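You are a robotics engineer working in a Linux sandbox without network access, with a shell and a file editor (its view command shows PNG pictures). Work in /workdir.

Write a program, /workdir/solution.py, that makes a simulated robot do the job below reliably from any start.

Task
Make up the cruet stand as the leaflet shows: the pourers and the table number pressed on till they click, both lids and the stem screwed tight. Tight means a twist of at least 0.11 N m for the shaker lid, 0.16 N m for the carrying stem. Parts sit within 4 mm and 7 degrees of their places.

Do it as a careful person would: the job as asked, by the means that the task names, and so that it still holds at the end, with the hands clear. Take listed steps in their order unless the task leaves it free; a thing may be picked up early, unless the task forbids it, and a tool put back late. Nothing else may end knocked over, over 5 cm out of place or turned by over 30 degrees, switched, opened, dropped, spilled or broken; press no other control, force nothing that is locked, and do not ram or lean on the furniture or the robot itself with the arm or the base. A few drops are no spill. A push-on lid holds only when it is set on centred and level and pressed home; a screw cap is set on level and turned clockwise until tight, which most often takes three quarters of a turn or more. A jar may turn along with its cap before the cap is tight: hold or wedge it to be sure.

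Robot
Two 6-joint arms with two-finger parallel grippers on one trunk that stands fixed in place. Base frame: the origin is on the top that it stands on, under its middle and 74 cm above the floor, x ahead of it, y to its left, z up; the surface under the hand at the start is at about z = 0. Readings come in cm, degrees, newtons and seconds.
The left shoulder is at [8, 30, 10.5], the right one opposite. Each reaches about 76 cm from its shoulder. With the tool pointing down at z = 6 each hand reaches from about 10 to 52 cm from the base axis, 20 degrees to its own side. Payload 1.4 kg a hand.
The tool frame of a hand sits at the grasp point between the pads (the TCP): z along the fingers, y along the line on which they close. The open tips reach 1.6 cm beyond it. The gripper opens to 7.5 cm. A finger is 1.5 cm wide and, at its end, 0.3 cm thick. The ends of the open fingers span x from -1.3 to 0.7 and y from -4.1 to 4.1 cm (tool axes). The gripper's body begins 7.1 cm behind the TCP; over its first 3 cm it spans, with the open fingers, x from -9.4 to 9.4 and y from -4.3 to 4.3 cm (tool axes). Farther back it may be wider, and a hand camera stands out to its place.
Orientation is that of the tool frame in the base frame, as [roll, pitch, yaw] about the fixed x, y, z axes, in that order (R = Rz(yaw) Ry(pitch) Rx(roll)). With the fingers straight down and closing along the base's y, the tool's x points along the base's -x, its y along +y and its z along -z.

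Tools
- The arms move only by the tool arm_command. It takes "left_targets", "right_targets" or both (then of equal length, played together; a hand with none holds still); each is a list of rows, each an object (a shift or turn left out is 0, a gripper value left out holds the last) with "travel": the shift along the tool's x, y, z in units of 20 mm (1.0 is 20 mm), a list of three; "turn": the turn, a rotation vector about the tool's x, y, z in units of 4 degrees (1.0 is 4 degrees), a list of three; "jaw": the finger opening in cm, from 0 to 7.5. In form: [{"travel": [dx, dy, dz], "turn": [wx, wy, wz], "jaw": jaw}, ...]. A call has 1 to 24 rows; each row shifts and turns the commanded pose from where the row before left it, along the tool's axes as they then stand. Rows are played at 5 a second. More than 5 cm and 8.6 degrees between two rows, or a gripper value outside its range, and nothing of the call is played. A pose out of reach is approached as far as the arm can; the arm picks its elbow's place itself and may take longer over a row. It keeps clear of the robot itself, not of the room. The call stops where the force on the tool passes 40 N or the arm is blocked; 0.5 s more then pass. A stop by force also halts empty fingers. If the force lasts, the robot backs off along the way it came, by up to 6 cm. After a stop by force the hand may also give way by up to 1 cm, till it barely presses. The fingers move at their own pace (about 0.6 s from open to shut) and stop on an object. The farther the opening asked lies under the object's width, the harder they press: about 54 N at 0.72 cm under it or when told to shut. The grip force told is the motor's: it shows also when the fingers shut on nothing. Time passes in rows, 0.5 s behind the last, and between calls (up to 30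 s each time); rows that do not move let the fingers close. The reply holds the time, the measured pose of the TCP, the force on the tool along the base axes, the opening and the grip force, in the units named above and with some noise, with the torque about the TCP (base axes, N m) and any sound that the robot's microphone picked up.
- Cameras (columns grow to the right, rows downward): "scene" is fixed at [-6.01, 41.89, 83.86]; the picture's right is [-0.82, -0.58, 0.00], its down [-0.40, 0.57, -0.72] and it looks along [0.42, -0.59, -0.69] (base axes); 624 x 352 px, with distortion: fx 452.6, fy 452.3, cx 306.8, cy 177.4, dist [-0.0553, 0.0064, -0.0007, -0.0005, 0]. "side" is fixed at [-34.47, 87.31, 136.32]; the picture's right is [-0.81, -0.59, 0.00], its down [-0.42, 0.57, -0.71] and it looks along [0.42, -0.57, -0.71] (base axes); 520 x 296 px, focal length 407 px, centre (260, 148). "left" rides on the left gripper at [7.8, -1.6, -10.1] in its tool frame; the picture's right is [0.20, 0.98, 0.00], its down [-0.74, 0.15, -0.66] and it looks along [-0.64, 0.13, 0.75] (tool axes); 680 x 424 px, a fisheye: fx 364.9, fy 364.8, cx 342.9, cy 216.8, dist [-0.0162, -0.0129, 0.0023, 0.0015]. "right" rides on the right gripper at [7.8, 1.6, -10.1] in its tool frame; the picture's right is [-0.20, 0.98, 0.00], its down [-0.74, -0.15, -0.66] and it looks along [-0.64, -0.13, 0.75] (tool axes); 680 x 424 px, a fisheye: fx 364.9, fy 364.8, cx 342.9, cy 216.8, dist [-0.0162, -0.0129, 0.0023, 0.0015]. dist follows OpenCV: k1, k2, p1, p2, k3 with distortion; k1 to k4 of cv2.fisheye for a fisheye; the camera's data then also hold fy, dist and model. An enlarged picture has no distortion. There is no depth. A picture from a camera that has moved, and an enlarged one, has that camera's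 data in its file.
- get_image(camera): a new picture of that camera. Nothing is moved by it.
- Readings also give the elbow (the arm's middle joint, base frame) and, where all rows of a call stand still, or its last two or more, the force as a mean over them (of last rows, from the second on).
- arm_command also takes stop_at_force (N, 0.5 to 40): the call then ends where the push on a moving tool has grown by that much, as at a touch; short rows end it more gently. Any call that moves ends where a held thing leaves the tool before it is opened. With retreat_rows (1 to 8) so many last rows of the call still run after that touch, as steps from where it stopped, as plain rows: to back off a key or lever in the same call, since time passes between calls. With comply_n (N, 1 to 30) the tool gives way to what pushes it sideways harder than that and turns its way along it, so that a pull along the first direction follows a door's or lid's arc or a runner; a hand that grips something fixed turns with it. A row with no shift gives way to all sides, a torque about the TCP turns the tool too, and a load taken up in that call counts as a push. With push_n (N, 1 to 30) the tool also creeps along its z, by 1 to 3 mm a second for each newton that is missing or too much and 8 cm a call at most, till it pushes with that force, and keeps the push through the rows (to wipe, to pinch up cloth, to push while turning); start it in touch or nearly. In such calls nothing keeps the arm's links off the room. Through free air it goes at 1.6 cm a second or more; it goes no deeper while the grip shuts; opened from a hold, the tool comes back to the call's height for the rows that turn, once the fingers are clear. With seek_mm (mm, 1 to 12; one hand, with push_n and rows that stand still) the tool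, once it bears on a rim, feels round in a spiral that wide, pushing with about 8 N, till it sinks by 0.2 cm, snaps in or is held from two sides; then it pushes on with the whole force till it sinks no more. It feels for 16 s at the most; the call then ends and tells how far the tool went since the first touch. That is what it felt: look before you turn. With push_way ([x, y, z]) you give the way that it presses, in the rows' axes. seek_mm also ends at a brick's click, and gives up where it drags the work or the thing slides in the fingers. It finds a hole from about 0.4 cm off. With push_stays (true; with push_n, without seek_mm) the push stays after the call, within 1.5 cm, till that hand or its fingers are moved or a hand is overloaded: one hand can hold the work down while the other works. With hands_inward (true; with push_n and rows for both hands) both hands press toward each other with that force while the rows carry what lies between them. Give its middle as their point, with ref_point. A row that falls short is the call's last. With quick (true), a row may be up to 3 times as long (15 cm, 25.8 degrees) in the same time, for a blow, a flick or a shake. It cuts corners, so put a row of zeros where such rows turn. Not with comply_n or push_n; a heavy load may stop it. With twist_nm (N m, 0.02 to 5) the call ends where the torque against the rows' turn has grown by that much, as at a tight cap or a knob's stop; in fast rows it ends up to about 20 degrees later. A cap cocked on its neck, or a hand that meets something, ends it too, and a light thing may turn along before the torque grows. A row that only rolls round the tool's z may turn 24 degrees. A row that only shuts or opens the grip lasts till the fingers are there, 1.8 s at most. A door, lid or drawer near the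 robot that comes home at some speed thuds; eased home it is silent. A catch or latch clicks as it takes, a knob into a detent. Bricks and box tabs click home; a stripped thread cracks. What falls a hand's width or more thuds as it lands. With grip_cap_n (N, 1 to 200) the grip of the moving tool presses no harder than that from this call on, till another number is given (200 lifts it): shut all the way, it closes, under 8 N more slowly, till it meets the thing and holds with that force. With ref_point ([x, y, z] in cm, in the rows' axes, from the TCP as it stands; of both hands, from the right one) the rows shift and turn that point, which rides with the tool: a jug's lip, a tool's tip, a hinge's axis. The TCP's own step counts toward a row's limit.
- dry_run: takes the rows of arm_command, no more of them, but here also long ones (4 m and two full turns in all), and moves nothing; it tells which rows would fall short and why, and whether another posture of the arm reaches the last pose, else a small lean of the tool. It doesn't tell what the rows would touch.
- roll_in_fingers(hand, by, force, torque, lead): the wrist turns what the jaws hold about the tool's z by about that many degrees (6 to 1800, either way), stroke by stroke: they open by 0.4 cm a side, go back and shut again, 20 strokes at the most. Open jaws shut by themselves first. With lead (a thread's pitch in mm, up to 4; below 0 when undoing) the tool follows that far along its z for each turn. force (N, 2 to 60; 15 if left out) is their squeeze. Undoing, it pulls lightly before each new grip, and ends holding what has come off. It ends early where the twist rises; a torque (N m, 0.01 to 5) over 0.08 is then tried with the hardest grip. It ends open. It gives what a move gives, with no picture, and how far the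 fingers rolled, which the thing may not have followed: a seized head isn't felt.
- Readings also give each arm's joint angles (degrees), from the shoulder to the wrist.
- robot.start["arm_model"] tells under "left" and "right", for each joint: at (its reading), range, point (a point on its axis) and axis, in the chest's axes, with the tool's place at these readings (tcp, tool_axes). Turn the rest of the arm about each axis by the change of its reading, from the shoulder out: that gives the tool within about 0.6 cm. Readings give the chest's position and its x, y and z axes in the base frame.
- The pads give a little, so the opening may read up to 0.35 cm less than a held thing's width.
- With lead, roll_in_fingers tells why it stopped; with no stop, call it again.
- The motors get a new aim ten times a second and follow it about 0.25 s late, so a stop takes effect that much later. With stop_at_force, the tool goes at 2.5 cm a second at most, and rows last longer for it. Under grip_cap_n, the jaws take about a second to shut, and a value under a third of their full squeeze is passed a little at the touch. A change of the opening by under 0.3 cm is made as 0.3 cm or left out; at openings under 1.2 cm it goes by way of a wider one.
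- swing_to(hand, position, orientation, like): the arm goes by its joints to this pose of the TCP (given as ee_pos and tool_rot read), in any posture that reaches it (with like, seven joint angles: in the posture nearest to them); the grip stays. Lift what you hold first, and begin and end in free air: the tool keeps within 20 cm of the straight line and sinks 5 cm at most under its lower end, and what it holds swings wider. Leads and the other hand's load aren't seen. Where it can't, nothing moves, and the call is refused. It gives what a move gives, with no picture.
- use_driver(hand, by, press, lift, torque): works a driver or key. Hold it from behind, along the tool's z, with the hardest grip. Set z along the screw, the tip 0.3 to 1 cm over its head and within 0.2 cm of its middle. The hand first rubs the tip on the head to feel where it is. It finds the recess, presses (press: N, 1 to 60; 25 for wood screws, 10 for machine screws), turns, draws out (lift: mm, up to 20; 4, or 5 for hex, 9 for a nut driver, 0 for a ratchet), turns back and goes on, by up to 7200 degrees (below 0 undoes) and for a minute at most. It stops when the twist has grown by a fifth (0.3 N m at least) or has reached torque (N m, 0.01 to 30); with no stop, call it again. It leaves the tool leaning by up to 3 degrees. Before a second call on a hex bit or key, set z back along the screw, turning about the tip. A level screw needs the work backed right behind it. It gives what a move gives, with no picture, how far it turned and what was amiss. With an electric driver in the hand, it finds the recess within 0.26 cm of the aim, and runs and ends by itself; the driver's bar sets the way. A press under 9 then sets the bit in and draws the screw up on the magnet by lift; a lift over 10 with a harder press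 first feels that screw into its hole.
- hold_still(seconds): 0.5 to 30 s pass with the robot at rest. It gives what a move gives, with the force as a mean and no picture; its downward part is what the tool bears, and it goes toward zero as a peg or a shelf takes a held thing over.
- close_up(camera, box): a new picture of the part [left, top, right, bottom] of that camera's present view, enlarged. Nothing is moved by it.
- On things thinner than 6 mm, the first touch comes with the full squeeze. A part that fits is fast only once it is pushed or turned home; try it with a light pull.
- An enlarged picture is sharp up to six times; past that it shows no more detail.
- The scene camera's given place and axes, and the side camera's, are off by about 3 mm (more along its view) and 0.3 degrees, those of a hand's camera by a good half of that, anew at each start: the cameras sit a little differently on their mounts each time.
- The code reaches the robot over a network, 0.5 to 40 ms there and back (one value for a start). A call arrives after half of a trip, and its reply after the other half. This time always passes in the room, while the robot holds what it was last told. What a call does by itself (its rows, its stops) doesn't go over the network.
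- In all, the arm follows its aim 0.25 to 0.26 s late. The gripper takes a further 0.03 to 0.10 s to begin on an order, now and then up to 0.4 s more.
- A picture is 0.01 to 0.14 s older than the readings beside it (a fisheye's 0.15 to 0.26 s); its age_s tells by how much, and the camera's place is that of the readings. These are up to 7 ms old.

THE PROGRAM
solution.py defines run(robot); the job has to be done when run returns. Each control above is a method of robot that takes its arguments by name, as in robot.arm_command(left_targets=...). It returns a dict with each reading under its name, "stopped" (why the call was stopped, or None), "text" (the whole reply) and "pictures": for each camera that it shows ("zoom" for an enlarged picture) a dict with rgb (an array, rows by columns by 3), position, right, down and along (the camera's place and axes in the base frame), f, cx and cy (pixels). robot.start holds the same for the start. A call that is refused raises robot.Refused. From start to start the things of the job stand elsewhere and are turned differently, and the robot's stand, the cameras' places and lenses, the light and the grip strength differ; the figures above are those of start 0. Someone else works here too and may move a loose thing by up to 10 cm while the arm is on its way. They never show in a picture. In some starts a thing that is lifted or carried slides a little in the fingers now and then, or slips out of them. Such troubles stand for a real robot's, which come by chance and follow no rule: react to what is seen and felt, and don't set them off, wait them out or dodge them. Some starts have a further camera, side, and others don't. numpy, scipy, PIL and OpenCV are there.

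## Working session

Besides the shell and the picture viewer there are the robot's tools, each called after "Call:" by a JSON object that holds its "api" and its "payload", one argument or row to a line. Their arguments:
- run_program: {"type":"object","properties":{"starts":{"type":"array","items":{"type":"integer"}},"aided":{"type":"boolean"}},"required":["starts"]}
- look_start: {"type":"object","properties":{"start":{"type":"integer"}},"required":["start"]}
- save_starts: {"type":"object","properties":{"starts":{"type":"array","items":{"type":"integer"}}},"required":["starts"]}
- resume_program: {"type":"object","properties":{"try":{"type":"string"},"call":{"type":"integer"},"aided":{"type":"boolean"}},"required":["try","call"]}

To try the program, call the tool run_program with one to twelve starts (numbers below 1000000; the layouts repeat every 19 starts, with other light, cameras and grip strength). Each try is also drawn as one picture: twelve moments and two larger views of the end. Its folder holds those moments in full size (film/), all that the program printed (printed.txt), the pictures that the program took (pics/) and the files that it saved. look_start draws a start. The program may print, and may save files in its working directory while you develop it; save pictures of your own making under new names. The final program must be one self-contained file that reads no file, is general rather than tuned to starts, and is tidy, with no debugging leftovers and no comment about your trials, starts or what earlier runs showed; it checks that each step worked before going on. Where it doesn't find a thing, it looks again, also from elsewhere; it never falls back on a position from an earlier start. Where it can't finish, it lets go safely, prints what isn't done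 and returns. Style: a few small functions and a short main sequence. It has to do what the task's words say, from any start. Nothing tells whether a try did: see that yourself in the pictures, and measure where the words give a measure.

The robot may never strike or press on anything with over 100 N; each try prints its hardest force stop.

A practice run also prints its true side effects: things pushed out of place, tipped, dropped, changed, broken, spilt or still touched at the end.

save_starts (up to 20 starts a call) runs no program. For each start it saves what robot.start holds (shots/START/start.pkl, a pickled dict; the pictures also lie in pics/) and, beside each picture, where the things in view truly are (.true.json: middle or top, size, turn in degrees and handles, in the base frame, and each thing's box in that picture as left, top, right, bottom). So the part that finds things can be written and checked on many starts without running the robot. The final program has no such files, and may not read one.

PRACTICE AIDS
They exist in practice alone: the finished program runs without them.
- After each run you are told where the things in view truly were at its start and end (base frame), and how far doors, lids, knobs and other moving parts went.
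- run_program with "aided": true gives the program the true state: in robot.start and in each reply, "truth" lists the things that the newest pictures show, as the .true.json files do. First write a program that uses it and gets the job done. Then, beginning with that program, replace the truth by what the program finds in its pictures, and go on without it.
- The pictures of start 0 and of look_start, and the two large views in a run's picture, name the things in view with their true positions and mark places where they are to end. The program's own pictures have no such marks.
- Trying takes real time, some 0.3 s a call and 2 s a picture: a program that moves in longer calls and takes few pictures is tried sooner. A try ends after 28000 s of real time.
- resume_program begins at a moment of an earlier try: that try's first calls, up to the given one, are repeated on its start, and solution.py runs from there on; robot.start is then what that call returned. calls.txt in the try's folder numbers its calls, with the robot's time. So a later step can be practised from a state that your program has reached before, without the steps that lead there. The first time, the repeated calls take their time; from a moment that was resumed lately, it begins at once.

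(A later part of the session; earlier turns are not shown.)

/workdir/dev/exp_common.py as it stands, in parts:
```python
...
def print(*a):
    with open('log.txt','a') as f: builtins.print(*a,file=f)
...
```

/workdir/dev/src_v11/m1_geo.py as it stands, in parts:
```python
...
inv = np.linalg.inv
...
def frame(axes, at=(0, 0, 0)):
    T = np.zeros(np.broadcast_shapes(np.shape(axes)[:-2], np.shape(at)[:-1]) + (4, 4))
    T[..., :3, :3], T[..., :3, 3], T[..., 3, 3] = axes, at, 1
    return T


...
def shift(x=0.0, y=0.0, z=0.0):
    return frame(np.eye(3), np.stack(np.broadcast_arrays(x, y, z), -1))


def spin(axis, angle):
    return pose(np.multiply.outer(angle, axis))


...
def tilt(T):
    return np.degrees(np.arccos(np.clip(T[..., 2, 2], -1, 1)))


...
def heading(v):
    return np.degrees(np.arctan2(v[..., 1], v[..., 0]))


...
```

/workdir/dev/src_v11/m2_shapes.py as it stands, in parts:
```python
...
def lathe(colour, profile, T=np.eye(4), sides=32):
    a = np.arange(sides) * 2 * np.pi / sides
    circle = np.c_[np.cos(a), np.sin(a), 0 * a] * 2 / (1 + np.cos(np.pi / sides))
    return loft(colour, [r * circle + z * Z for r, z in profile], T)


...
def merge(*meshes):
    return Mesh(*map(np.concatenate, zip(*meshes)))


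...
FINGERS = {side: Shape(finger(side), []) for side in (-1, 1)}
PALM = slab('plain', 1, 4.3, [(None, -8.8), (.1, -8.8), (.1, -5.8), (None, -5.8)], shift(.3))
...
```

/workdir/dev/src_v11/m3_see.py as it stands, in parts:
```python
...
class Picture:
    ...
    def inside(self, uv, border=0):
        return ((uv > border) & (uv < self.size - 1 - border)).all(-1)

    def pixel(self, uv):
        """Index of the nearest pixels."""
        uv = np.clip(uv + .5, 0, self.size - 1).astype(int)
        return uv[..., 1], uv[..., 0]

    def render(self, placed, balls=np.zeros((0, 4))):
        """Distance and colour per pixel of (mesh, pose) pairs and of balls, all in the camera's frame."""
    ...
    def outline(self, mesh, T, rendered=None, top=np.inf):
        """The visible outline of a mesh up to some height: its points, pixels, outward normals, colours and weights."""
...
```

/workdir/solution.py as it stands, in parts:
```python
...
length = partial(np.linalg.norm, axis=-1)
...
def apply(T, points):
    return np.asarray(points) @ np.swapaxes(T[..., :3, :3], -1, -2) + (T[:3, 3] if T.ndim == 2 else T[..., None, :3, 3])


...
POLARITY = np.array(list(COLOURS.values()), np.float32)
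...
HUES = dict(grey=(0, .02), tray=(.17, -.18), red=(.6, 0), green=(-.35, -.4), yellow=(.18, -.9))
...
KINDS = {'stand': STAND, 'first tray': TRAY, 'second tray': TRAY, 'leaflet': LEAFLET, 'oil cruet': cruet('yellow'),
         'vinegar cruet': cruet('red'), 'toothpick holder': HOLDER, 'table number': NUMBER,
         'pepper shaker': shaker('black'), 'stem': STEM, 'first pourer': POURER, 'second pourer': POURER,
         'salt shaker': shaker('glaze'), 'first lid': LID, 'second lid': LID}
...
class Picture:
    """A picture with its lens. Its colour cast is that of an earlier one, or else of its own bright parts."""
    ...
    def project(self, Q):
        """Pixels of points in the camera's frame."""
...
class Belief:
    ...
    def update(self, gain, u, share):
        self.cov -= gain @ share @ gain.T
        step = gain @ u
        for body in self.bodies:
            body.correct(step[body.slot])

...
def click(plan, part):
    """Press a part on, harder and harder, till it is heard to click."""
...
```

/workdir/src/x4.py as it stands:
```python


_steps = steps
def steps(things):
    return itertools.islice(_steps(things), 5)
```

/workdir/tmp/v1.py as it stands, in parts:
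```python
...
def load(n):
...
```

```bash
cd /workdir && md5sum solution.py
cat > tmp/spoutlib.py <<'E'
import sys,pickle,os,glob
for m in 'm1_geo dbg m2_shapes m3_see m4_world m5_plan m6_find m7_hands m8_task'.split(): exec(open(f'/workdir/src/{m}.py').read())
def records(pat='030*'):
    for f in sorted(glob.glob(f'/workdir/runs/{pat}/spouts.pkl')):
        with open(f,'rb') as h:
            while True:
                try: yield (f.split('/')[-2],)+pickle.load(h)
                except EOFError: break
def pic(d):
    p=Picture.__new__(Picture); p.__dict__.update(d); p.rgb=d['rgb'].astype(np.float32)
    logs=np.log(cv2.GaussianBlur(p.rgb,(0,0),1.2)+12)
    chroma=logs[...,::2]-logs[...,1:2]
    p.hues=np.argmin([length(chroma-(p.cast+h)) for h in HUES.values()],0).astype(np.int8)
    p.tints=(logs@np.where(POLARITY.any(1)[:,None],POLARITY,.33).T).astype(np.float16)
    return p
def meshes(placed):
    out=[]; k=0
    for n,T in placed:
        if n=='socket': continue
        if n: out.append((n,KINDS[n].mesh,T))
        else: out.append(('f',None,T))
    return out
E
cat > tmp/spout1.py <<'E'
exec(open('/workdir/tmp/spoutlib.py').read())
R=list(records()); print(len(R))
tiles=[]
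for r in R[::4][:16]:
    run,call,name,T,S,true,t,data=r
    for cam,d,back,placed,others,balls in data:
        p=pic(d); uv=p.project(apply(back@T,np.array([0,0,3.8]))); sc=p.focal[0]/length((back@T)[:3,3])
        h=2.6*sc
        M=np.array([[110/h,0,110-uv[0]*110/h],[0,110/h,110-uv[1]*110/h]])
        im=cv2.warpAffine((255*(p.rgb[:,:,::-1]/255)**.7).astype(np.uint8),M,(220,220),flags=cv2.INTER_AREA)
        cv2.putText(im,f'{run[-3:]} {cam[0]} {true:.0f} {sc:.0f}',(2,12),0,.45,(0,255,255),1)
        tiles.append(im)
    for _ in range(3-len(data)): tiles.append(np.zeros((220,220,3),np.uint8))
while len(tiles)%9: tiles.append(0*tiles[0])
cv2.imwrite('/workdir/tmp/m.png',np.vstack([np.hstack(tiles[i:i+9]) for i in range(0,len(tiles),9)]))
E
python3 tmp/spout1.py
```

```text
c16afdb78d1dcfc1e1eefab659f74577  solution.py
65
```

View /workdir/tmp/m.png

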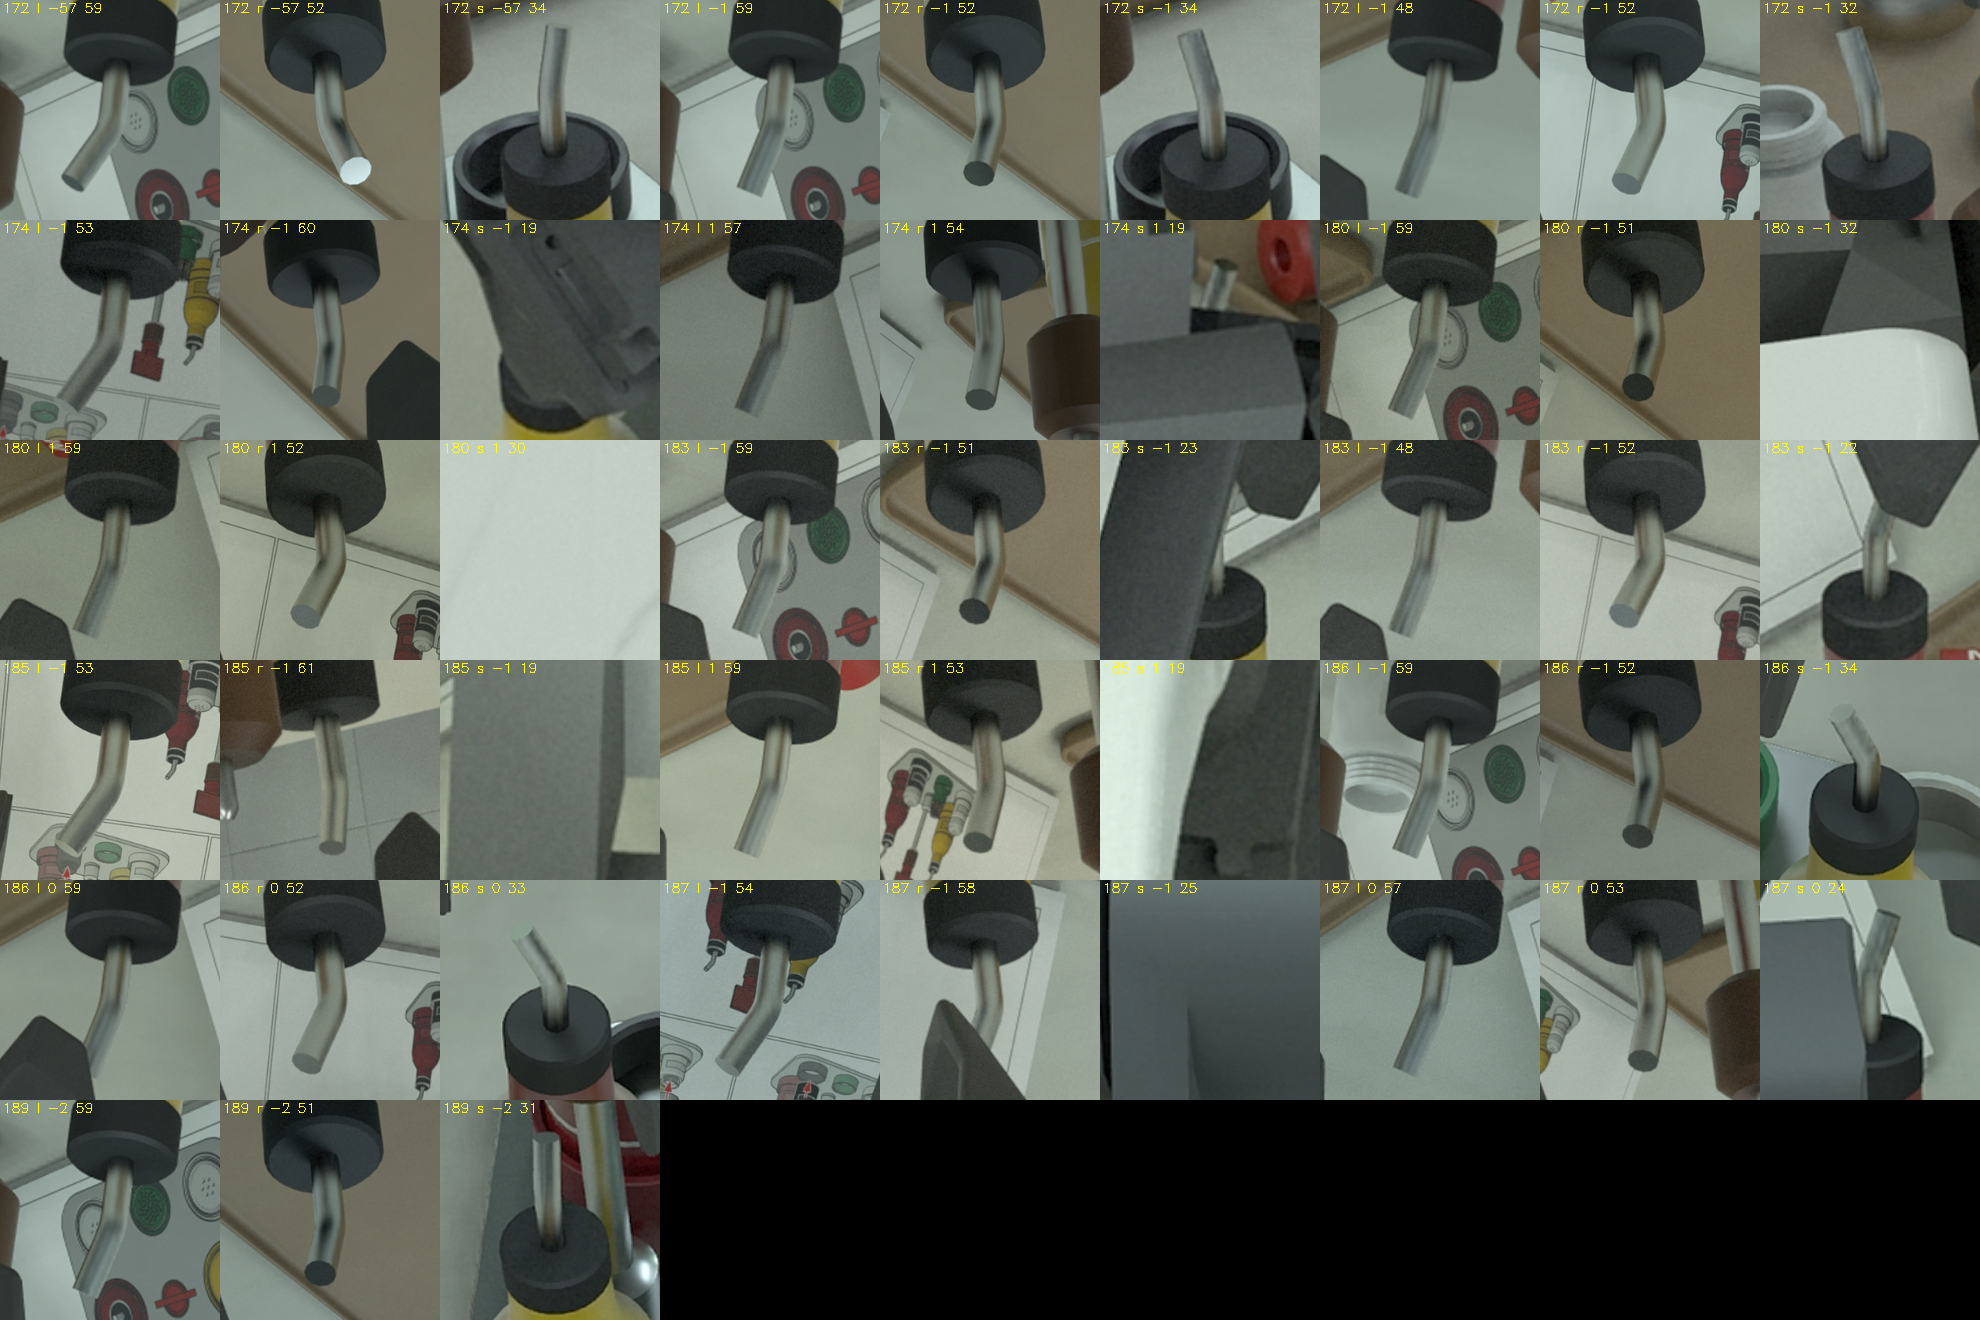

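```bash
cd /workdir && cat > tmp/spout2.py <<'E'
exec(open('/workdir/tmp/spoutlib.py').read())
from scipy.optimize import minimize
def spout(g):
    zb,ang,L,r0,r1=g
    return merge(lathe('steel',[(r0,2.5),(r0,zb)],sides=24), lathe('steel',[(r0,0),(r1,L),(0,L+1e-3)],shift(z=zb)@spin(Y,ang),sides=24))
S=[]
for run,call,name,T,St,true,t,data in records():
    yaw=heading(-St[:3,1])+true-heading(T[:3,0])
    for cam,d,back,placed,others,balls in data:
        if cam=='scene': continue
        p=pic(d); P=back@T@spin(Z,yaw); uv=p.project(apply(P,np.array([0,0,3.8]))).astype(int)
        lo=np.maximum(uv-190,0); sub=cv2.GaussianBlur(np.log(p.rgb[lo[1]:uv[1]+190,lo[0]:uv[0]+190]+12),(0,0),.8)
        g=np.concatenate([cv2.Sobel(sub,-1,1,0),cv2.Sobel(sub,-1,0,1)],2).astype(np.float16)/8
        p.rgb=None;p.hues=None;p.tints=None
        S.append((p,P,lo,g))
S=S[::2]
def sc(g):
    m=spout(g); tot=0
    for p,P,lo,G in S:
        pts,uv,n,c,w=p.outline(m,P)
        at=(uv-lo).astype(np.float32)[None]
        G=G.astype(np.float32)
        gx=cv2.remap(G[...,:3],at,None,1)[0]; gy=cv2.remap(G[...,3:],at,None,1)[0]
        e=length(gx*n[:,:1]+gy*n[:,1:])-length(gx*n[:,1:]-gy*n[:,:1])
        tot+=np.sum(w*np.tanh(e/.04))/w.sum()
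    return tot/len(S)
g=np.array([4.2,27,1.5,.26,.24]); print(sc(g))
steps=np.array([.05,1,.04,.01,.01])
for it in range(3):
    for k in range(5):
        c=[(sc(g+np.eye(5)[k]*steps[k]*j/(it+1)),j) for j in range(-4,5)]
        g=g+np.eye(5)[k]*steps[k]*max(c)[1]/(it+1); print(it,k,g.round(3),np.round([x[0] for x in c],3),flush=True)
E
time python3 tmp/spout2.py
```

```text
0.3971003146885412
0 0 [ 4.35 27.    1.5   0.26  0.24] [0.22 0.25 0.29 0.34 0.4  0.47 0.53 0.55 0.47]
0 1 [ 4.35 27.    1.5   0.26  0.24] [0.47 0.49 0.53 0.55 0.55 0.54 0.54 0.53 0.52]
0 2 [ 4.35 27.    1.5   0.26  0.24] [0.38 0.43 0.49 0.55 0.55 0.49 0.41 0.39 0.38]
0 3 [ 4.35 27.    1.5   0.24  0.24] [0.56 0.58 0.58 0.57 0.55 0.54 0.53 0.51 0.49]
0 4 [ 4.35 27.    1.5   0.24  0.24] [0.57 0.57 0.58 0.58 0.58 0.58 0.57 0.57 0.56]
1 0 [ 4.33 27.    1.5   0.24  0.24] [0.49 0.52 0.56 0.58 0.58 0.55 0.49 0.43 0.39]
1 1 [ 4.33 26.    1.5   0.24  0.24] [0.57 0.57 0.59 0.59 0.58 0.57 0.57 0.57 0.57]
1 2 [ 4.33 26.    1.5   0.24  0.24] [0.48 0.51 0.54 0.58 0.59 0.58 0.56 0.52 0.48]
1 3 [ 4.33 26.    1.5   0.24  0.24] [0.56 0.57 0.58 0.58 0.59 0.58 0.58 0.57 0.56]
1 4 [ 4.33 26.    1.5   0.24  0.24] [0.58 0.59 0.59 0.59 0.59 0.59 0.58 0.58 0.57]
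2 0 [ 4.33 26.    1.5   0.24  0.24] [0.5  0.52 0.56 0.59 0.59 0.58 0.56 0.54 0.5 ]
2 1 [ 4.33 26.    1.5   0.24  0.24] [0.56 0.57 0.57 0.58 0.59 0.59 0.59 0.58 0.58]
2 2 [ 4.33 26.    1.5   0.24  0.24] [0.52 0.54 0.57 0.58 0.59 0.59 0.57 0.56 0.54]
2 3 [ 4.33 26.    1.5   0.24  0.24] [0.57 0.58 0.58 0.59 0.59 0.59 0.58 0.58 0.57]
2 4 [ 4.33 26.    1.5   0.24  0.24] [0.59 0.59 0.59 0.59 0.59 0.59 0.58 0.58 0.58]
real	0m45.919s
user	0m44.332s
sys	0m1.323s
```

```bash
cd /workdir && cat > tmp/spout3.py <<'E'
exec(open('/workdir/tmp/spoutlib.py').read())
import time
BEND=lathe('steel',[(.24,0),(.24,1.5),(0,1.501)],shift(z=4.33)@spin(Y,26),sides=24)
TUBE=lathe('steel',[(.24,2.5),(.24,4.33)],sides=24)
COLLAR=lathe('black',[(0,1.45),(1.25,1.451),(1.25,2.45),(0,2.5)])
def fine(colour,r,a,b,T=np.eye(4),cap=False):
    prof=[(r,z) for z in np.linspace(a,b,9)]+([(0,b+1e-3)] if cap else [])
    return lathe(colour,prof,T,sides=24)
BEND=fine('steel',.24,0,1.5,shift(z=4.33)@spin(Y,26),True); TUBE=fine('steel',.24,2.5,4.33)
YAWS=np.arange(-180,180,2)
out=[]
for run,call,name,T,St,true,t,data in records():
    base=T@spin(Z,heading(-St[:3,1])-heading(T[:3,0])); row=[]
    for cam,d,back,placed,others,balls in data:
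        p=pic(d); P=back@base; sc=p.focal[0]/length(P[:3,3])
        fingers=[x for x in placed if not x[0]]
        ms=[(KINDS[n].mesh,U) for n,U in placed if n and n!='socket' and n!=name]
        # finger side unknown: take the one whose pad faces its partner
        for n,U in fingers:
            partner=[V for _,V in fingers if V is not U and np.abs(V[:3,:3]-U[:3,:3]).max()<.05]
            sides=[-np.sign((inv(U)@partner[0])[1,3])] if partner else [1,-1]
            ms+=[(FINGERS[int(s)].mesh,U) for s in sides]
        depth,_=p.render(ms+[(PALM,U) for U in others],balls)
        logs=cv2.GaussianBlur(np.log(p.rgb+12),(0,0),.8); gx,gy=cv2.Sobel(logs,-1,1,0)/8,cv2.Sobel(logs,-1,0,1)/8
        side=np.linspace(-.1,.1,11)*sc; sh=np.array(list(itertools.product(side,side)))
        def edge(mesh,U):
            pts,uv,n,c,w=p.outline(mesh,U)
            ok=p.inside(uv,8)&(depth[p.pixel(uv)]>length(apply(U,pts)))
            at=(uv+sh[:,None]).astype(np.float32)
            a,b=cv2.remap(gx,at,None,1),cv2.remap(gy,at,None,1)
            e=length(a*n[:,:1]+b*n[:,1:]); f=length(a*n[:,1:]-b*n[:,:1])
            L=w/w.sum()*ok
            return [np.tanh((e-f)/k)@L for k in (.015,.04,.1)]+[((e*e-f*f)/(e*e+f*f+k*k))@L for k in (.01,.03)], L.sum()
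        res=[edge(BEND,P@spin(Z,y)) for y in YAWS]
        row.append((cam,np.array([r[0] for r in res],np.float32),np.array([r[1] for r in res]),np.array(edge(TUBE,P)[0]),np.array(edge(COLLAR,P)[0]),sh/sc))
    out.append((run,call,true,row))
pickle.dump(out,open('/workdir/tmp/spout3.pkl','wb'))
E
time python3 tmp/spout3.py; cat > tmp/spout4.py <<'E'
import pickle,numpy as np
np.set_printoptions(precision=1,suppress=True,linewidth=220)
out=pickle.load(open('/workdir/tmp/spout3.pkl','rb')); YAWS=np.arange(-180,180,2)
def wrap(a): return (a+180)%360-180
for v in range(5):
  for wt,wc,pen in (0,0,1e4),(1,0,0),(1,0,20),(1,1,0),(1,1,20),(2,2,10),(1,0,60):
    E=[];Ec={'left':[],'right':[],'scene':[]}
    for run,call,true,row in out:
        tot=0
        for cam,B,vis,Tb,C,sh in row:
            fix=wt*Tb[v]+wc*C[v]-pen*(sh**2).sum(1)
            s=(B[:,v]+fix-fix.max()).max(1)
            if cam!='scene': tot=tot+s
            if vis.mean()>.7: Ec[cam].append(wrap(YAWS[s.argmax()]-true))
        E.append(wrap(YAWS[tot.argmax()]-true))
    E=np.array(E)
    print(v,wt,wc,pen,'mean %.1f sd %.1f max %.0f'%(E.mean(),E.std(),np.abs(E).max()),'n>3:',(np.abs(E)>3).sum(),'|',*['%s n%d med %.1f >5:%d'%(c[0],len(e),np.median(np.abs(e)),(np.abs(e)>5).sum()) for c,e in Ec.items()])
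E
python3 tmp/spout4.py
```

```text
0 0 0 10000.0 mean -2.0 sd 9.3 max 47 n>3: 33 | l n63 med 7.0 >5:38 r n62 med 4.0 >5:26 s n35 med 9.0 >5:22
0 1 0 0 mean -0.2 sd 6.1 max 26 n>3: 30 | l n63 med 5.0 >5:31 r n62 med 4.0 >5:20 s n35 med 7.0 >5:19
0 1 0 20 mean -1.2 sd 5.2 max 18 n>3: 31 | l n63 med 7.0 >5:38 r n62 med 4.0 >5:18 s n35 med 7.0 >5:18
0 1 1 0 mean -3.7 sd 9.3 max 58 n>3: 38 | l n63 med 8.0 >5:37 r n62 med 4.5 >5:24 s n35 med 8.0 >5:20
0 1 1 20 mean -2.0 sd 6.8 max 26 n>3: 37 | l n63 med 7.0 >5:37 r n62 med 4.0 >5:24 s n35 med 7.0 >5:18
0 2 2 10 mean -1.8 sd 11.5 max 58 n>3: 37 | l n63 med 10.0 >5:39 r n62 med 4.0 >5:23 s n35 med 8.0 >5:21
0 1 0 60 mean -0.9 sd 5.8 max 18 n>3: 30 | l n63 med 7.0 >5:37 r n62 med 3.0 >5:18 s n35 med 9.0 >5:20
1 0 0 10000.0 mean -1.6 sd 6.6 max 25 n>3: 30 | l n63 med 8.0 >5:39 r n62 med 3.5 >5:22 s n35 med 7.0 >5:20
1 1 0 0 mean 0.0 sd 5.2 max 11 n>3: 34 | l n63 med 5.0 >5:30 r n62 med 4.0 >5:20 s n35 med 4.0 >5:16
1 1 0 20 mean -1.2 sd 4.7 max 13 n>3: 26 | l n63 med 7.0 >5:36 r n62 med 3.0 >5:15 s n35 med 7.0 >5:20
1 1 1 0 mean -3.2 sd 9.4 max 58 n>3: 30 | l n63 med 7.0 >5:34 r n62 med 3.0 >5:19 s n35 med 6.0 >5:18
1 1 1 20 mean -2.0 sd 6.3 max 26 n>3: 27 | l n63 med 6.0 >5:32 r n62 med 3.0 >5:19 s n35 med 4.0 >5:17
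1 2 2 10 mean -2.8 sd 10.0 max 58 n>3: 31 | l n63 med 9.0 >5:39 r n62 med 3.0 >5:20 s n35 med 8.0 >5:20
1 1 0 60 mean -2.0 sd 4.9 max 18 n>3: 22 | l n63 med 7.0 >5:35 r n62 med 3.5 >5:21 s n35 med 6.0 >5:18
2 0 0 10000.0 mean -2.3 sd 6.2 max 25 n>3: 29 | l n63 med 9.0 >5:42 r n62 med 3.5 >5:23 s n35 med 8.0 >5:22
2 1 0 0 mean -1.2 sd 5.7 max 24 n>3: 29 | l n63 med 4.0 >5:26 r n62 med 4.0 >5:25 s n35 med 4.0 >5:17
2 1 0 20 mean -1.8 sd 4.2 max 11 n>3: 28 | l n63 med 5.0 >5:31 r n62 med 4.0 >5:16 s n35 med 6.0 >5:19
2 1 1 0 mean -2.6 sd 5.6 max 23 n>3: 21 | l n63 med 4.0 >5:29 r n62 med 3.0 >5:21 s n35 med 5.0 >5:17
2 1 1 20 mean -2.1 sd 6.2 max 24 n>3: 19 | l n63 med 4.0 >5:31 r n62 med 3.0 >5:20 s n35 med 4.0 >5:17
2 2 2 10 mean -3.4 sd 10.2 max 58 n>3: 25 | l n63 med 8.0 >5:39 r n62 med 3.0 >5:22 s n35 med 5.0 >5:17
2 1 0 60 mean -2.4 sd 4.5 max 16 n>3: 23 | l n63 med 8.0 >5:38 r n62 med 3.0 >5:13 s n35 med 6.0 >5:19
3 0 0 10000.0 mean -1.4 sd 7.6 max 33 n>3: 32 | l n63 med 7.0 >5:38 r n62 med 5.0 >5:26 s n35 med 7.0 >5:21
3 1 0 0 mean -0.2 sd 4.8 max 13 n>3: 25 | l n63 med 5.0 >5:28 r n62 med 4.0 >5:20 s n35 med 6.0 >5:20
3 1 0 20 mean -1.8 sd 4.8 max 18 n>3: 26 | l n63 med 6.0 >5:36 r n62 med 3.0 >5:16 s n35 med 5.0 >5:17
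3 1 1 0 mean -3.3 sd 9.7 max 58 n>3: 28 | l n63 med 6.0 >5:33 r n62 med 3.0 >5:15 s n35 med 8.0 >5:20
3 1 1 20 mean -1.8 sd 6.3 max 24 n>3: 28 | l n63 med 5.0 >5:31 r n62 med 3.0 >5:16 s n35 med 7.0 >5:21
3 2 2 10 mean -3.2 sd 10.1 max 58 n>3: 33 | l n63 med 7.0 >5:38 r n62 med 4.0 >5:19 s n35 med 8.0 >5:20
3 1 0 60 mean -1.5 sd 5.3 max 18 n>3: 24 | l n63 med 6.0 >5:33 r n62 med 3.0 >5:17 s n35 med 8.0 >5:21
4 0 0 10000.0 mean -0.9 sd 7.4 max 25 n>3: 33 | l n63 med 7.0 >5:36 r n62 med 4.0 >5:23 s n35 med 7.0 >5:20
4 1 0 0 mean -0.5 sd 4.5 max 13 n>3: 26 | l n63 med 5.0 >5:30 r n62 med 3.5 >5:20 s n35 med 6.0 >5:18
4 1 0 20 mean -1.6 sd 4.0 max 13 n>3: 22 | l n63 med 6.0 >5:33 r n62 med 3.0 >5:13 s n35 med 4.0 >5:17
4 1 1 0 mean -2.5 sd 5.8 max 24 n>3: 23 | l n63 med 5.0 >5:31 r n62 med 3.0 >5:15 s n35 med 4.0 >5:16
4 1 1 20 mean -1.8 sd 6.6 max 24 n>3: 22 | l n63 med 6.0 >5:32 r n62 med 3.0 >5:13 s n35 med 4.0 >5:17
4 2 2 10 mean -3.0 sd 10.1 max 58 n>3: 26 | l n63 med 9.0 >5:39 r n62 med 3.0 >5:17 s n35 med 4.0 >5:17
4 1 0 60 mean -2.0 sd 4.7 max 18 n>3: 18 | l n63 med 7.0 >5:35 r n62 med 3.0 >5:17 s n35 med 7.0 >5:19
real	0m40.764s
user	0m38.829s
sys	0m1.900s
```

```bash
cd /workdir && cat > tmp/spout5.py <<'E'
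exec(open('/workdir/tmp/spoutlib.py').read())
def fine(colour,r,a,b,T=np.eye(4),cap=False):
    prof=[(r,z) for z in np.linspace(a,b,9)]+([(0,b+1e-3)] if cap else [])
    return lathe(colour,prof,T,sides=24)
BEND=fine('steel',.24,0,1.5,shift(z=4.33)@spin(Y,26),True); TUBE=fine('steel',.24,2.5,4.33)
COLLAR=lathe('black',[(0,1.45),(1.25,1.451),(1.25,2.45),(0,2.5)])
tiles=[];R=list(records())
print([ (round(float(tilt(inv(r[4])@r[3])),1), round(float(r[3][2,3]-r[4][2,3]),2)) for r in R])
for r in R[1::5][:12]:
    run,call,name,T,St,true,t,data=r
    for cam,d,back,placed,others,balls in data[:2]:
        p=pic(d); P=back@T@spin(Z,heading(-St[:3,1])+true-heading(T[:3,0]))
        uv=p.project(apply(P,np.array([0,0,3.4]))); sc=p.focal[0]/length(P[:3,3]); h=2.9*sc; k=165/h
        M=np.array([[k,0,165-uv[0]*k],[0,k,165-uv[1]*k]])
        im=cv2.warpAffine((255*(p.rgb[:,:,::-1]/255)**.7).astype(np.uint8),M,(330,330),flags=cv2.INTER_CUBIC)
        for m in BEND,TUBE,COLLAR:
            for u in p.outline(m,P)[1]@M[:,:2].T+M[:,2]: cv2.circle(im,tuple(np.rint(u*16).astype(int).tolist()),14,(0,0,255),-1,cv2.LINE_AA,4)
        cv2.putText(im,f'{run[-3:]} {cam[0]} {true:.0f} {sc:.0f}',(2,12),0,.45,(0,255,255),1)
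        tiles.append(im)
cv2.imwrite('/workdir/tmp/m.png',np.vstack([np.hstack(tiles[i:i+6]) for i in range(0,24,6)]))
E
python3 tmp/spout5.py
```

```text
[(0.2, 10.09), (0.2, 10.11), (0.3, 10.14), (0.3, 10.14), (0.2, 10.15), (0.1, 10.11), (0.1, 10.13), (0.1, 10.15), (0.2, 10.15), (0.6, 10.15), (0.7, 10.17), (0.8, 10.18), (0.9, 10.19), (0.7, 10.12), (0.8, 10.18), (0.8, 10.19), (0.9, 10.2), (0.3, 10.12), (0.4, 10.14), (0.4, 10.14), (0.5, 10.14), (0.3, 10.13), (0.3, 10.16), (0.3, 10.17), (0.3, 10.17), (0.1, 10.13), (0.2, 10.15), (0.3, 10.16), (0.4, 10.15), (0.4, 10.1), (0.4, 10.12), (0.5, 10.13), (0.6, 10.13), (0.2, 10.07), (0.3, 10.08), (0.5, 10.09), (0.6, 10.09), (0.3, 10.07), (0.4, 10.1), (0.5, 10.11), (0.6, 10.12), (0.1, 10.13), (0.1, 10.14), (0.2, 10.15), (0.3, 10.16), (0.2, 10.12), (0.4, 10.14), (0.5, 10.15), (0.6, 10.16), (0.6, 10.17), (0.7, 10.18), (0.9, 10.18), (1.0, 10.19), (0.3, 10.08), (0.4, 10.1), (0.5, 10.11), (0.5, 10.13), (0.2, 10.12), (0.2, 10.15), (0.3, 10.16), (0.2, 10.17), (0.2, 10.1), (0.2, 10.12), (0.3, 10.14), (0.3, 10.14)]
```

View /workdir/tmp/m.png

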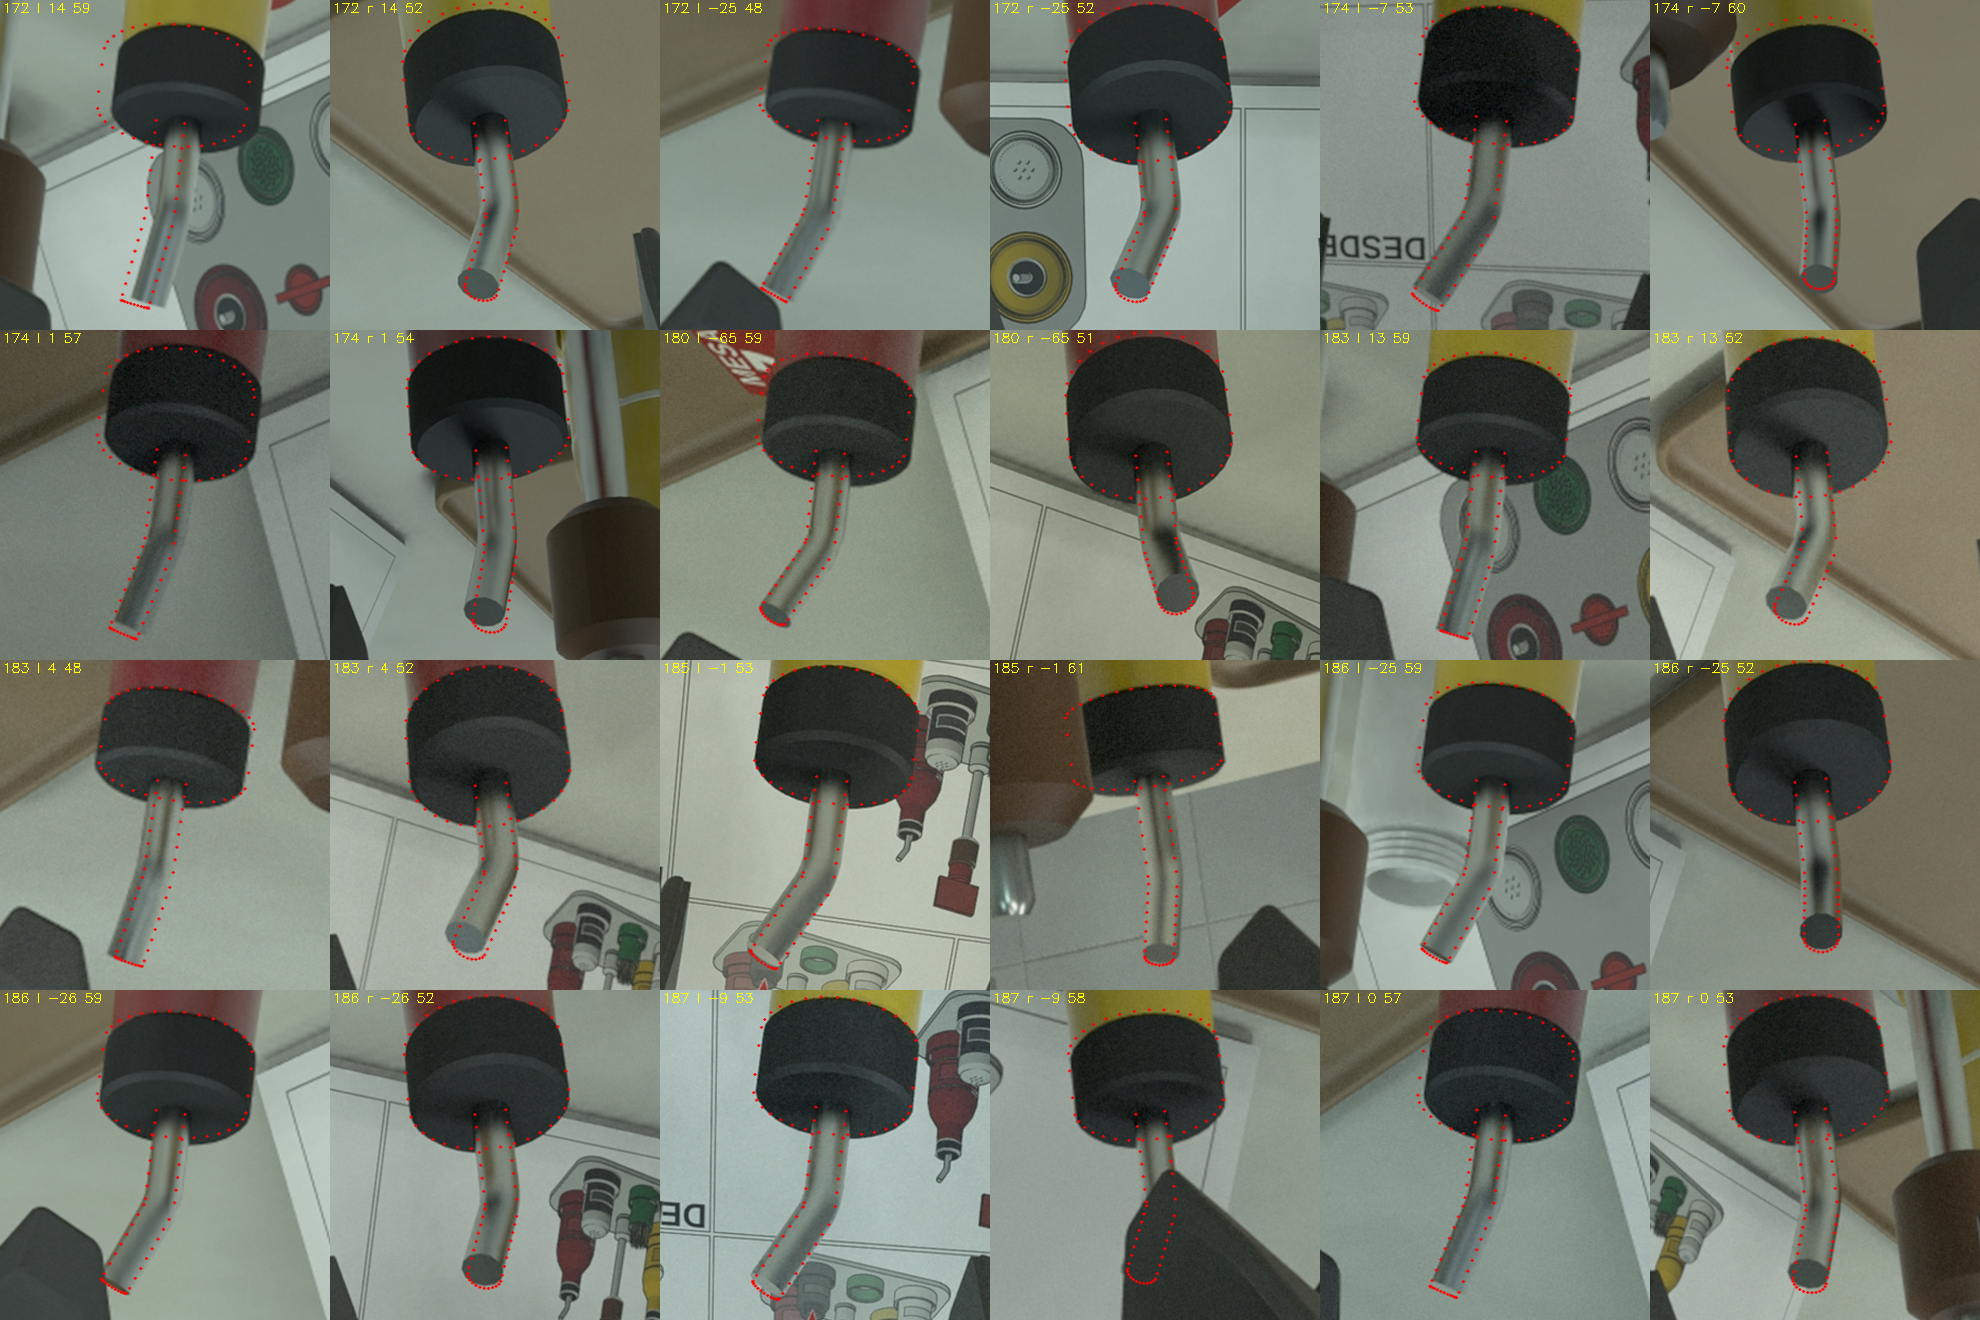

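```bash
cd /workdir && cat > tmp/spout6.py <<'E'
exec(open('/workdir/tmp/spoutlib.py').read())
def fine(colour,r,a,b,T=np.eye(4),cap=False,r2=None):
    prof=list(zip(np.linspace(r,r2 or r,9),np.linspace(a,b,9)))+([(0,b+1e-3)] if cap else [])
    return lathe(colour,prof,T,sides=24)
def collar(r=1.25,lo=1.45,hi=2.45,ch=.1): return lathe('black',[(0,lo),(r,lo+1e-3),(r,hi-ch),(r-ch,hi),(0,hi+1e-3)],sides=48)
class Shot:
    def __init__(s,rec,item):
        run,call,name,T,St,true,t,data=rec; cam,d,back,placed,others,balls=item
        s.run,s.call,s.cam,s.true=run,call,cam,true
        p=pic(d); s.P=back@frame(St[:3,:3],apply(T,2*Z))@spin(Z,-90)@shift(z=-2); s.sc=p.focal[0]/length(s.P[:3,3])
        fingers=[x for x in placed if not x[0]]
        ms=[(KINDS[n].mesh,U) for n,U in placed if n and n!='socket' and n!=name and 'cruet' not in n]
        for n,U in fingers:
            partner=[V for _,V in fingers if V is not U and np.abs(V[:3,:3]-U[:3,:3]).max()<.05]
            sides=[-np.sign((inv(U)@partner[0])[1,3])] if partner else [1,-1]
            ms+=[(FINGERS[int(k)].mesh,U) for k in sides]
        s.depth=p.render(ms+[(PALM,U) for U in others],balls)[0].astype(np.float16)
        s.rgb=d['rgb']; p.rgb=p.hues=p.tints=None; s.p=p
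    def grad(s,blur=.8):
        logs=cv2.GaussianBlur(np.log(s.rgb.astype(np.float32)+12),(0,0),blur); return cv2.Sobel(logs,-1,1,0)/8,cv2.Sobel(logs,-1,0,1)/8
    def line(s,mesh,U):
        pts,uv,n,c,w=s.p.outline(mesh,U); ok=s.p.inside(uv,8)&(s.depth[s.p.pixel(uv)]>length(apply(U,pts)))
        return pts,uv,n,w/w.sum()*ok
    def lock(s,C,G):
        pts,uv,n,w=s.line(C,s.P); gx,gy=G[0].mean(2),G[1].mean(2); best=np.zeros(2)
        for half,step in (.35*s.sc,1),(1.5,.25):
            side=np.arange(-half,half+.01,step); sh=best+np.array(list(itertools.product(side,side))); at=(uv+sh[:,None]).astype(np.float32)
            e=np.tanh((cv2.remap(gx,at,None,1)*n[:,0]+cv2.remap(gy,at,None,1)*n[:,1])/.2)@w; best=sh[e.argmax()]
        return best,e.max(),w.sum()
if __name__=='__main__':
    S=[Shot(r,i) for r in records() for i in r[-1] if i[0]!='scene']
    C=collar(); offs=np.arange(-.2,.201,.02); prof={}
    BEND=fine('steel',.28,.2,1.3,shift(z=4.3)@spin(Y,26)); TUBE=fine('steel',.28,3.2,4.1)
    for s in S:
        G=s.grad(); sh,q,v=s.lock(C,G); s.sh=sh
        if q<.4: print('poor',s.run,s.call,s.cam,q,v); continue
        for nm,m in ('collar',C),('tube',TUBE),('bend',BEND):
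            pts,uv,n,w=s.line(m,s.P@spin(Z,s.true)); at=(uv+sh+offs[:,None,None]*s.sc*n).astype(np.float32)
            e=length(cv2.remap(G[0],at,None,1)*n[:,:1]+cv2.remap(G[1],at,None,1)*n[:,1:])
            groups={'':w>0}
            if nm=='collar': groups={'low':pts[:,2]<1.5,'side':(pts[:,2]>1.5)&(pts[:,2]<2.3),'top':pts[:,2]>2.3}
            if nm=='bend':
                L=apply(inv(shift(z=4.3)@spin(Y,26)),pts); groups={'in near':(L[:,0]>.1)&(L[:,2]<.75),'in far':(L[:,0]>.1)&(L[:,2]>.75),'out near':(L[:,0]<-.1)&(L[:,2]<.75),'out far':(L[:,0]<-.1)&(L[:,2]>.75),'side':abs(L[:,0])<.1}
            for g,k in groups.items():
                k=k&(w>0)
                if k.any(): prof.setdefault(nm+' '+g,[]).append(e[:,k].mean(1))
    print(offs)
    for k,v in prof.items(): print('%14s'%k,len(v),(100*np.mean(v,0)).round().astype(int))
    print('shifts cm',np.percentile([length(s.sh)/s.sc for s in S],[50,90,100]))
E
time python3 tmp/spout6.py
```

```text
[-0.2  -0.18 -0.16 -0.14 -0.12 -0.1  -0.08 -0.06 -0.04 -0.02 -0.    0.02  0.04  0.06  0.08  0.1   0.12  0.14  0.16  0.18  0.2 ]
    collar low 130 [ 3  3  3  3  3  3  3  6 13 22 30 29 22 17 14 12 10  9  7  5  3]
   collar side 130 [ 3  3  3  3  4  4  5  9 26 52 59 38 15  4  2  2  2  2  2  2  3]
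    collar top 130 [ 3  3  3  3  3  3  3  3  7 22 36 34 21 11  8  8  8  6  4  3  2]
         tube  130 [ 7  8  9  8  8  8  8  9 10 10 13 18 16  8  4  3  2  2  3  3  3]
  bend in near 109 [ 5  5  5  6  6  6  6  6  6  6  7  7  8 12 15 15 14 10  6  3  2]
   bend in far 107 [ 4  4  4  5  5  5  5  5  5  6  7  8 10 14 17 16 14 12  7  4  2]
 bend out near 109 [ 5  5  6  8 11 13 13 12 10  8  5  3  2  2  2  2  1  1  2  2  2]
  bend out far 107 [ 5  5  6  9 12 14 14 14 11  9  5  3  2  2  2  2  2  2  2  2  3]
     bend side 21 [ 8  9  9  8  6  6  6  8  8 10 11 13 13 11  7  4  2  2  2  2  2]
shifts cm [0.11 0.18 0.25]
real	0m19.319s
user	0m17.657s
sys	0m1.774s
```

```bash
cd /workdir && cat > tmp/spout7.py <<'E'
__name__='x'
exec(open('/workdir/tmp/spout6.py').read())
S=[Shot(r,i) for r in records() for i in r[-1] if i[0]!='scene']
C=collar()
for s in S:
    G=s.grad(); s.sh,q,v=s.lock(C,G); uv=s.p.project(apply(s.P,4.3*Z)).astype(int); s.lo=np.maximum(uv-150,0)
    s.G=[g[s.lo[1]:uv[1]+150,s.lo[0]:uv[0]+150].copy() for g in G]; s.rgb=None
def sc(g):
    zb,ang,L,r0,r1=g; m=fine('steel',r0,0,L,shift(z=zb)@spin(Y,ang),True,r1); tot=[]
    for s in S:
        pts,uv,n,w=s.line(m,s.P@spin(Z,s.true)); at=(uv+s.sh-s.lo).astype(np.float32)[None]
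        a,b=cv2.remap(s.G[0],at,None,1)[0],cv2.remap(s.G[1],at,None,1)[0]
        tot.append(np.tanh((length(a*n[:,:1]+b*n[:,1:])-length(a*n[:,1:]-b*n[:,:1]))/.2)@w)
    return np.mean(tot)
f=lambda x: -sc(x*steps+g0)
g0=np.array([4.1,26,1.65,.29,.28]); steps=np.array([.05,1,.05,.01,.01])
from scipy.optimize import minimize
r=minimize(f,np.zeros(5),method='Nelder-Mead',options=dict(initial_simplex=np.r_[np.zeros((1,5)),1.5*np.eye(5)],maxfev=260,xatol=.05,fatol=1e-4))
print((r.x*steps+g0).round(3).tolist(),r.fun,f(np.zeros(5)))
E
time python3 tmp/spout7.py
```

```text
[4.081, 25.959, 1.575, 0.302, 0.295] -0.4916594710261143 -0.38406481371039275
real	0m21.572s
user	0m19.986s
sys	0m1.656s
```

```bash
cd /workdir && cat > tmp/spout8.py <<'E'
__name__='x'
exec(open('/workdir/tmp/spout6.py').read())
C=collar(); B=fine('steel',.3,0,1.565,shift(z=4.08)@spin(Y,26.3),True); YAWS=np.arange(-180,180,1); out=[]
for r in records():
    row=[]
    for i in r[-1]:
        s=Shot(r,i); res={}
        for blur in .8,1.3:
            G=s.grad(blur); sh,q,v=s.lock(C,G); sc=[]
            for y in YAWS:
                pts,uv,n,w=s.line(B,s.P@spin(Z,y)); at=(uv+sh).astype(np.float32)[None]
                a,b=cv2.remap(G[0],at,None,1)[0],cv2.remap(G[1],at,None,1)[0]
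                e,f=length(a*n[:,:1]+b*n[:,1:]),length(a*n[:,1:]-b*n[:,:1])
                sc.append([np.tanh((e-f)/k)@w for k in (.03,.07,.2)]+[((e*e-f*f)/(e*e+f*f+k*k))@w for k in (.03,.07)]+[w.sum()])
            res[blur]=(q,v,np.array(sc))
        row.append((s.cam,res))
    out.append((r[0],r[1],r[5],row))
pickle.dump(out,open('/workdir/tmp/spout8.pkl','wb'))
E
time python3 tmp/spout8.py; cat > tmp/spout9.py <<'E'
import pickle,numpy as np
from scipy.ndimage import gaussian_filter1d
np.set_printoptions(precision=2,suppress=True,linewidth=220)
out=pickle.load(open('/workdir/tmp/spout8.pkl','rb')); YAWS=np.arange(-180,180,1)
def wrap(a): return (a+180)%360-180
for blur in .8,1.3:
 for v in range(5):
  for use in ('left','right'),('left','right','scene'):
    E=[];Ec={'left':[],'right':[],'scene':[]}
    for run,call,true,row in out:
        tot=0
        for cam,res in row:
            q,vis,sc=res[blur]; s=sc[:,v]
            if q<.35: continue
            if cam in use: tot=tot+s
            if sc[:,5].mean()>.7: Ec[cam].append(wrap(YAWS[s.argmax()]-true))
        E.append(wrap(YAWS[tot.argmax()]-true))
    E=np.array(E)
    print(blur,v,len(use),'mean %.1f sd %.1f max %.0f'%(E.mean(),E.std(),np.abs(E).max()),'n>3:',(np.abs(E)>3).sum(),'|',*['%s n%d med %.1f >5:%d'%(c[0],len(e),np.median(np.abs(e)),(np.abs(e)>5).sum()) for c,e in Ec.items()])
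E
python3 tmp/spout9.py
```

```text
0.8 0 2 mean -0.1 sd 9.8 max 60 n>3: 24 | l n63 med 5.0 >5:29 r n62 med 2.0 >5:13 s n31 med 3.0 >5:11
0.8 0 3 mean 0.2 sd 9.7 max 60 n>3: 21 | l n63 med 5.0 >5:29 r n62 med 2.0 >5:13 s n31 med 3.0 >5:11
0.8 1 2 mean 0.3 sd 8.7 max 60 n>3: 18 | l n63 med 5.0 >5:26 r n62 med 2.0 >5:11 s n31 med 3.0 >5:9
0.8 1 3 mean 0.0 sd 8.8 max 61 n>3: 15 | l n63 med 5.0 >5:26 r n62 med 2.0 >5:11 s n31 med 3.0 >5:9
0.8 2 2 mean 0.2 sd 10.3 max 60 n>3: 10 | l n63 med 4.0 >5:18 r n62 med 2.0 >5:11 s n31 med 4.0 >5:8
0.8 2 3 mean 0.1 sd 10.2 max 60 n>3: 9 | l n63 med 4.0 >5:18 r n62 med 2.0 >5:11 s n31 med 4.0 >5:8
0.8 3 2 mean 0.3 sd 9.2 max 60 n>3: 17 | l n63 med 4.0 >5:22 r n62 med 2.0 >5:11 s n31 med 2.0 >5:10
0.8 3 3 mean -0.0 sd 9.3 max 60 n>3: 15 | l n63 med 4.0 >5:22 r n62 med 2.0 >5:11 s n31 med 2.0 >5:10
0.8 4 2 mean 0.7 sd 9.0 max 60 n>3: 12 | l n63 med 4.0 >5:24 r n62 med 2.0 >5:11 s n31 med 3.0 >5:8
0.8 4 3 mean 0.5 sd 9.0 max 60 n>3: 9 | l n63 med 4.0 >5:24 r n62 med 2.0 >5:11 s n31 med 3.0 >5:8
1.3 0 2 mean -2.2 sd 7.9 max 44 n>3: 25 | l n63 med 4.0 >5:28 r n62 med 2.0 >5:10 s n31 med 3.0 >5:10
1.3 0 3 mean -1.1 sd 11.1 max 60 n>3: 28 | l n63 med 4.0 >5:28 r n62 med 2.0 >5:10 s n31 med 3.0 >5:10
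1.3 1 2 mean -0.4 sd 10.7 max 62 n>3: 18 | l n63 med 5.0 >5:29 r n62 med 2.0 >5:10 s n31 med 3.0 >5:10
1.3 1 3 mean -0.4 sd 10.7 max 62 n>3: 17 | l n63 med 5.0 >5:29 r n62 med 2.0 >5:10 s n31 med 3.0 >5:10
1.3 2 2 mean -0.1 sd 10.2 max 61 n>3: 9 | l n63 med 3.0 >5:19 r n62 med 1.0 >5:9 s n31 med 4.0 >5:8
1.3 2 3 mean -0.3 sd 10.2 max 61 n>3: 8 | l n63 med 3.0 >5:19 r n62 med 1.0 >5:9 s n31 med 4.0 >5:8
1.3 3 2 mean -1.0 sd 5.5 max 31 n>3: 19 | l n63 med 5.0 >5:29 r n62 med 2.0 >5:10 s n31 med 3.0 >5:9
1.3 3 3 mean -0.1 sd 9.3 max 60 n>3: 20 | l n63 med 5.0 >5:29 r n62 med 2.0 >5:10 s n31 med 3.0 >5:9
1.3 4 2 mean -0.0 sd 10.6 max 62 n>3: 12 | l n63 med 4.0 >5:24 r n62 med 2.0 >5:9 s n31 med 3.0 >5:8
1.3 4 3 mean -0.3 sd 10.6 max 62 n>3: 10 | l n63 med 4.0 >5:24 r n62 med 2.0 >5:9 s n31 med 3.0 >5:8
real	0m56.717s
user	0m54.362s
sys	0m2.347s
```

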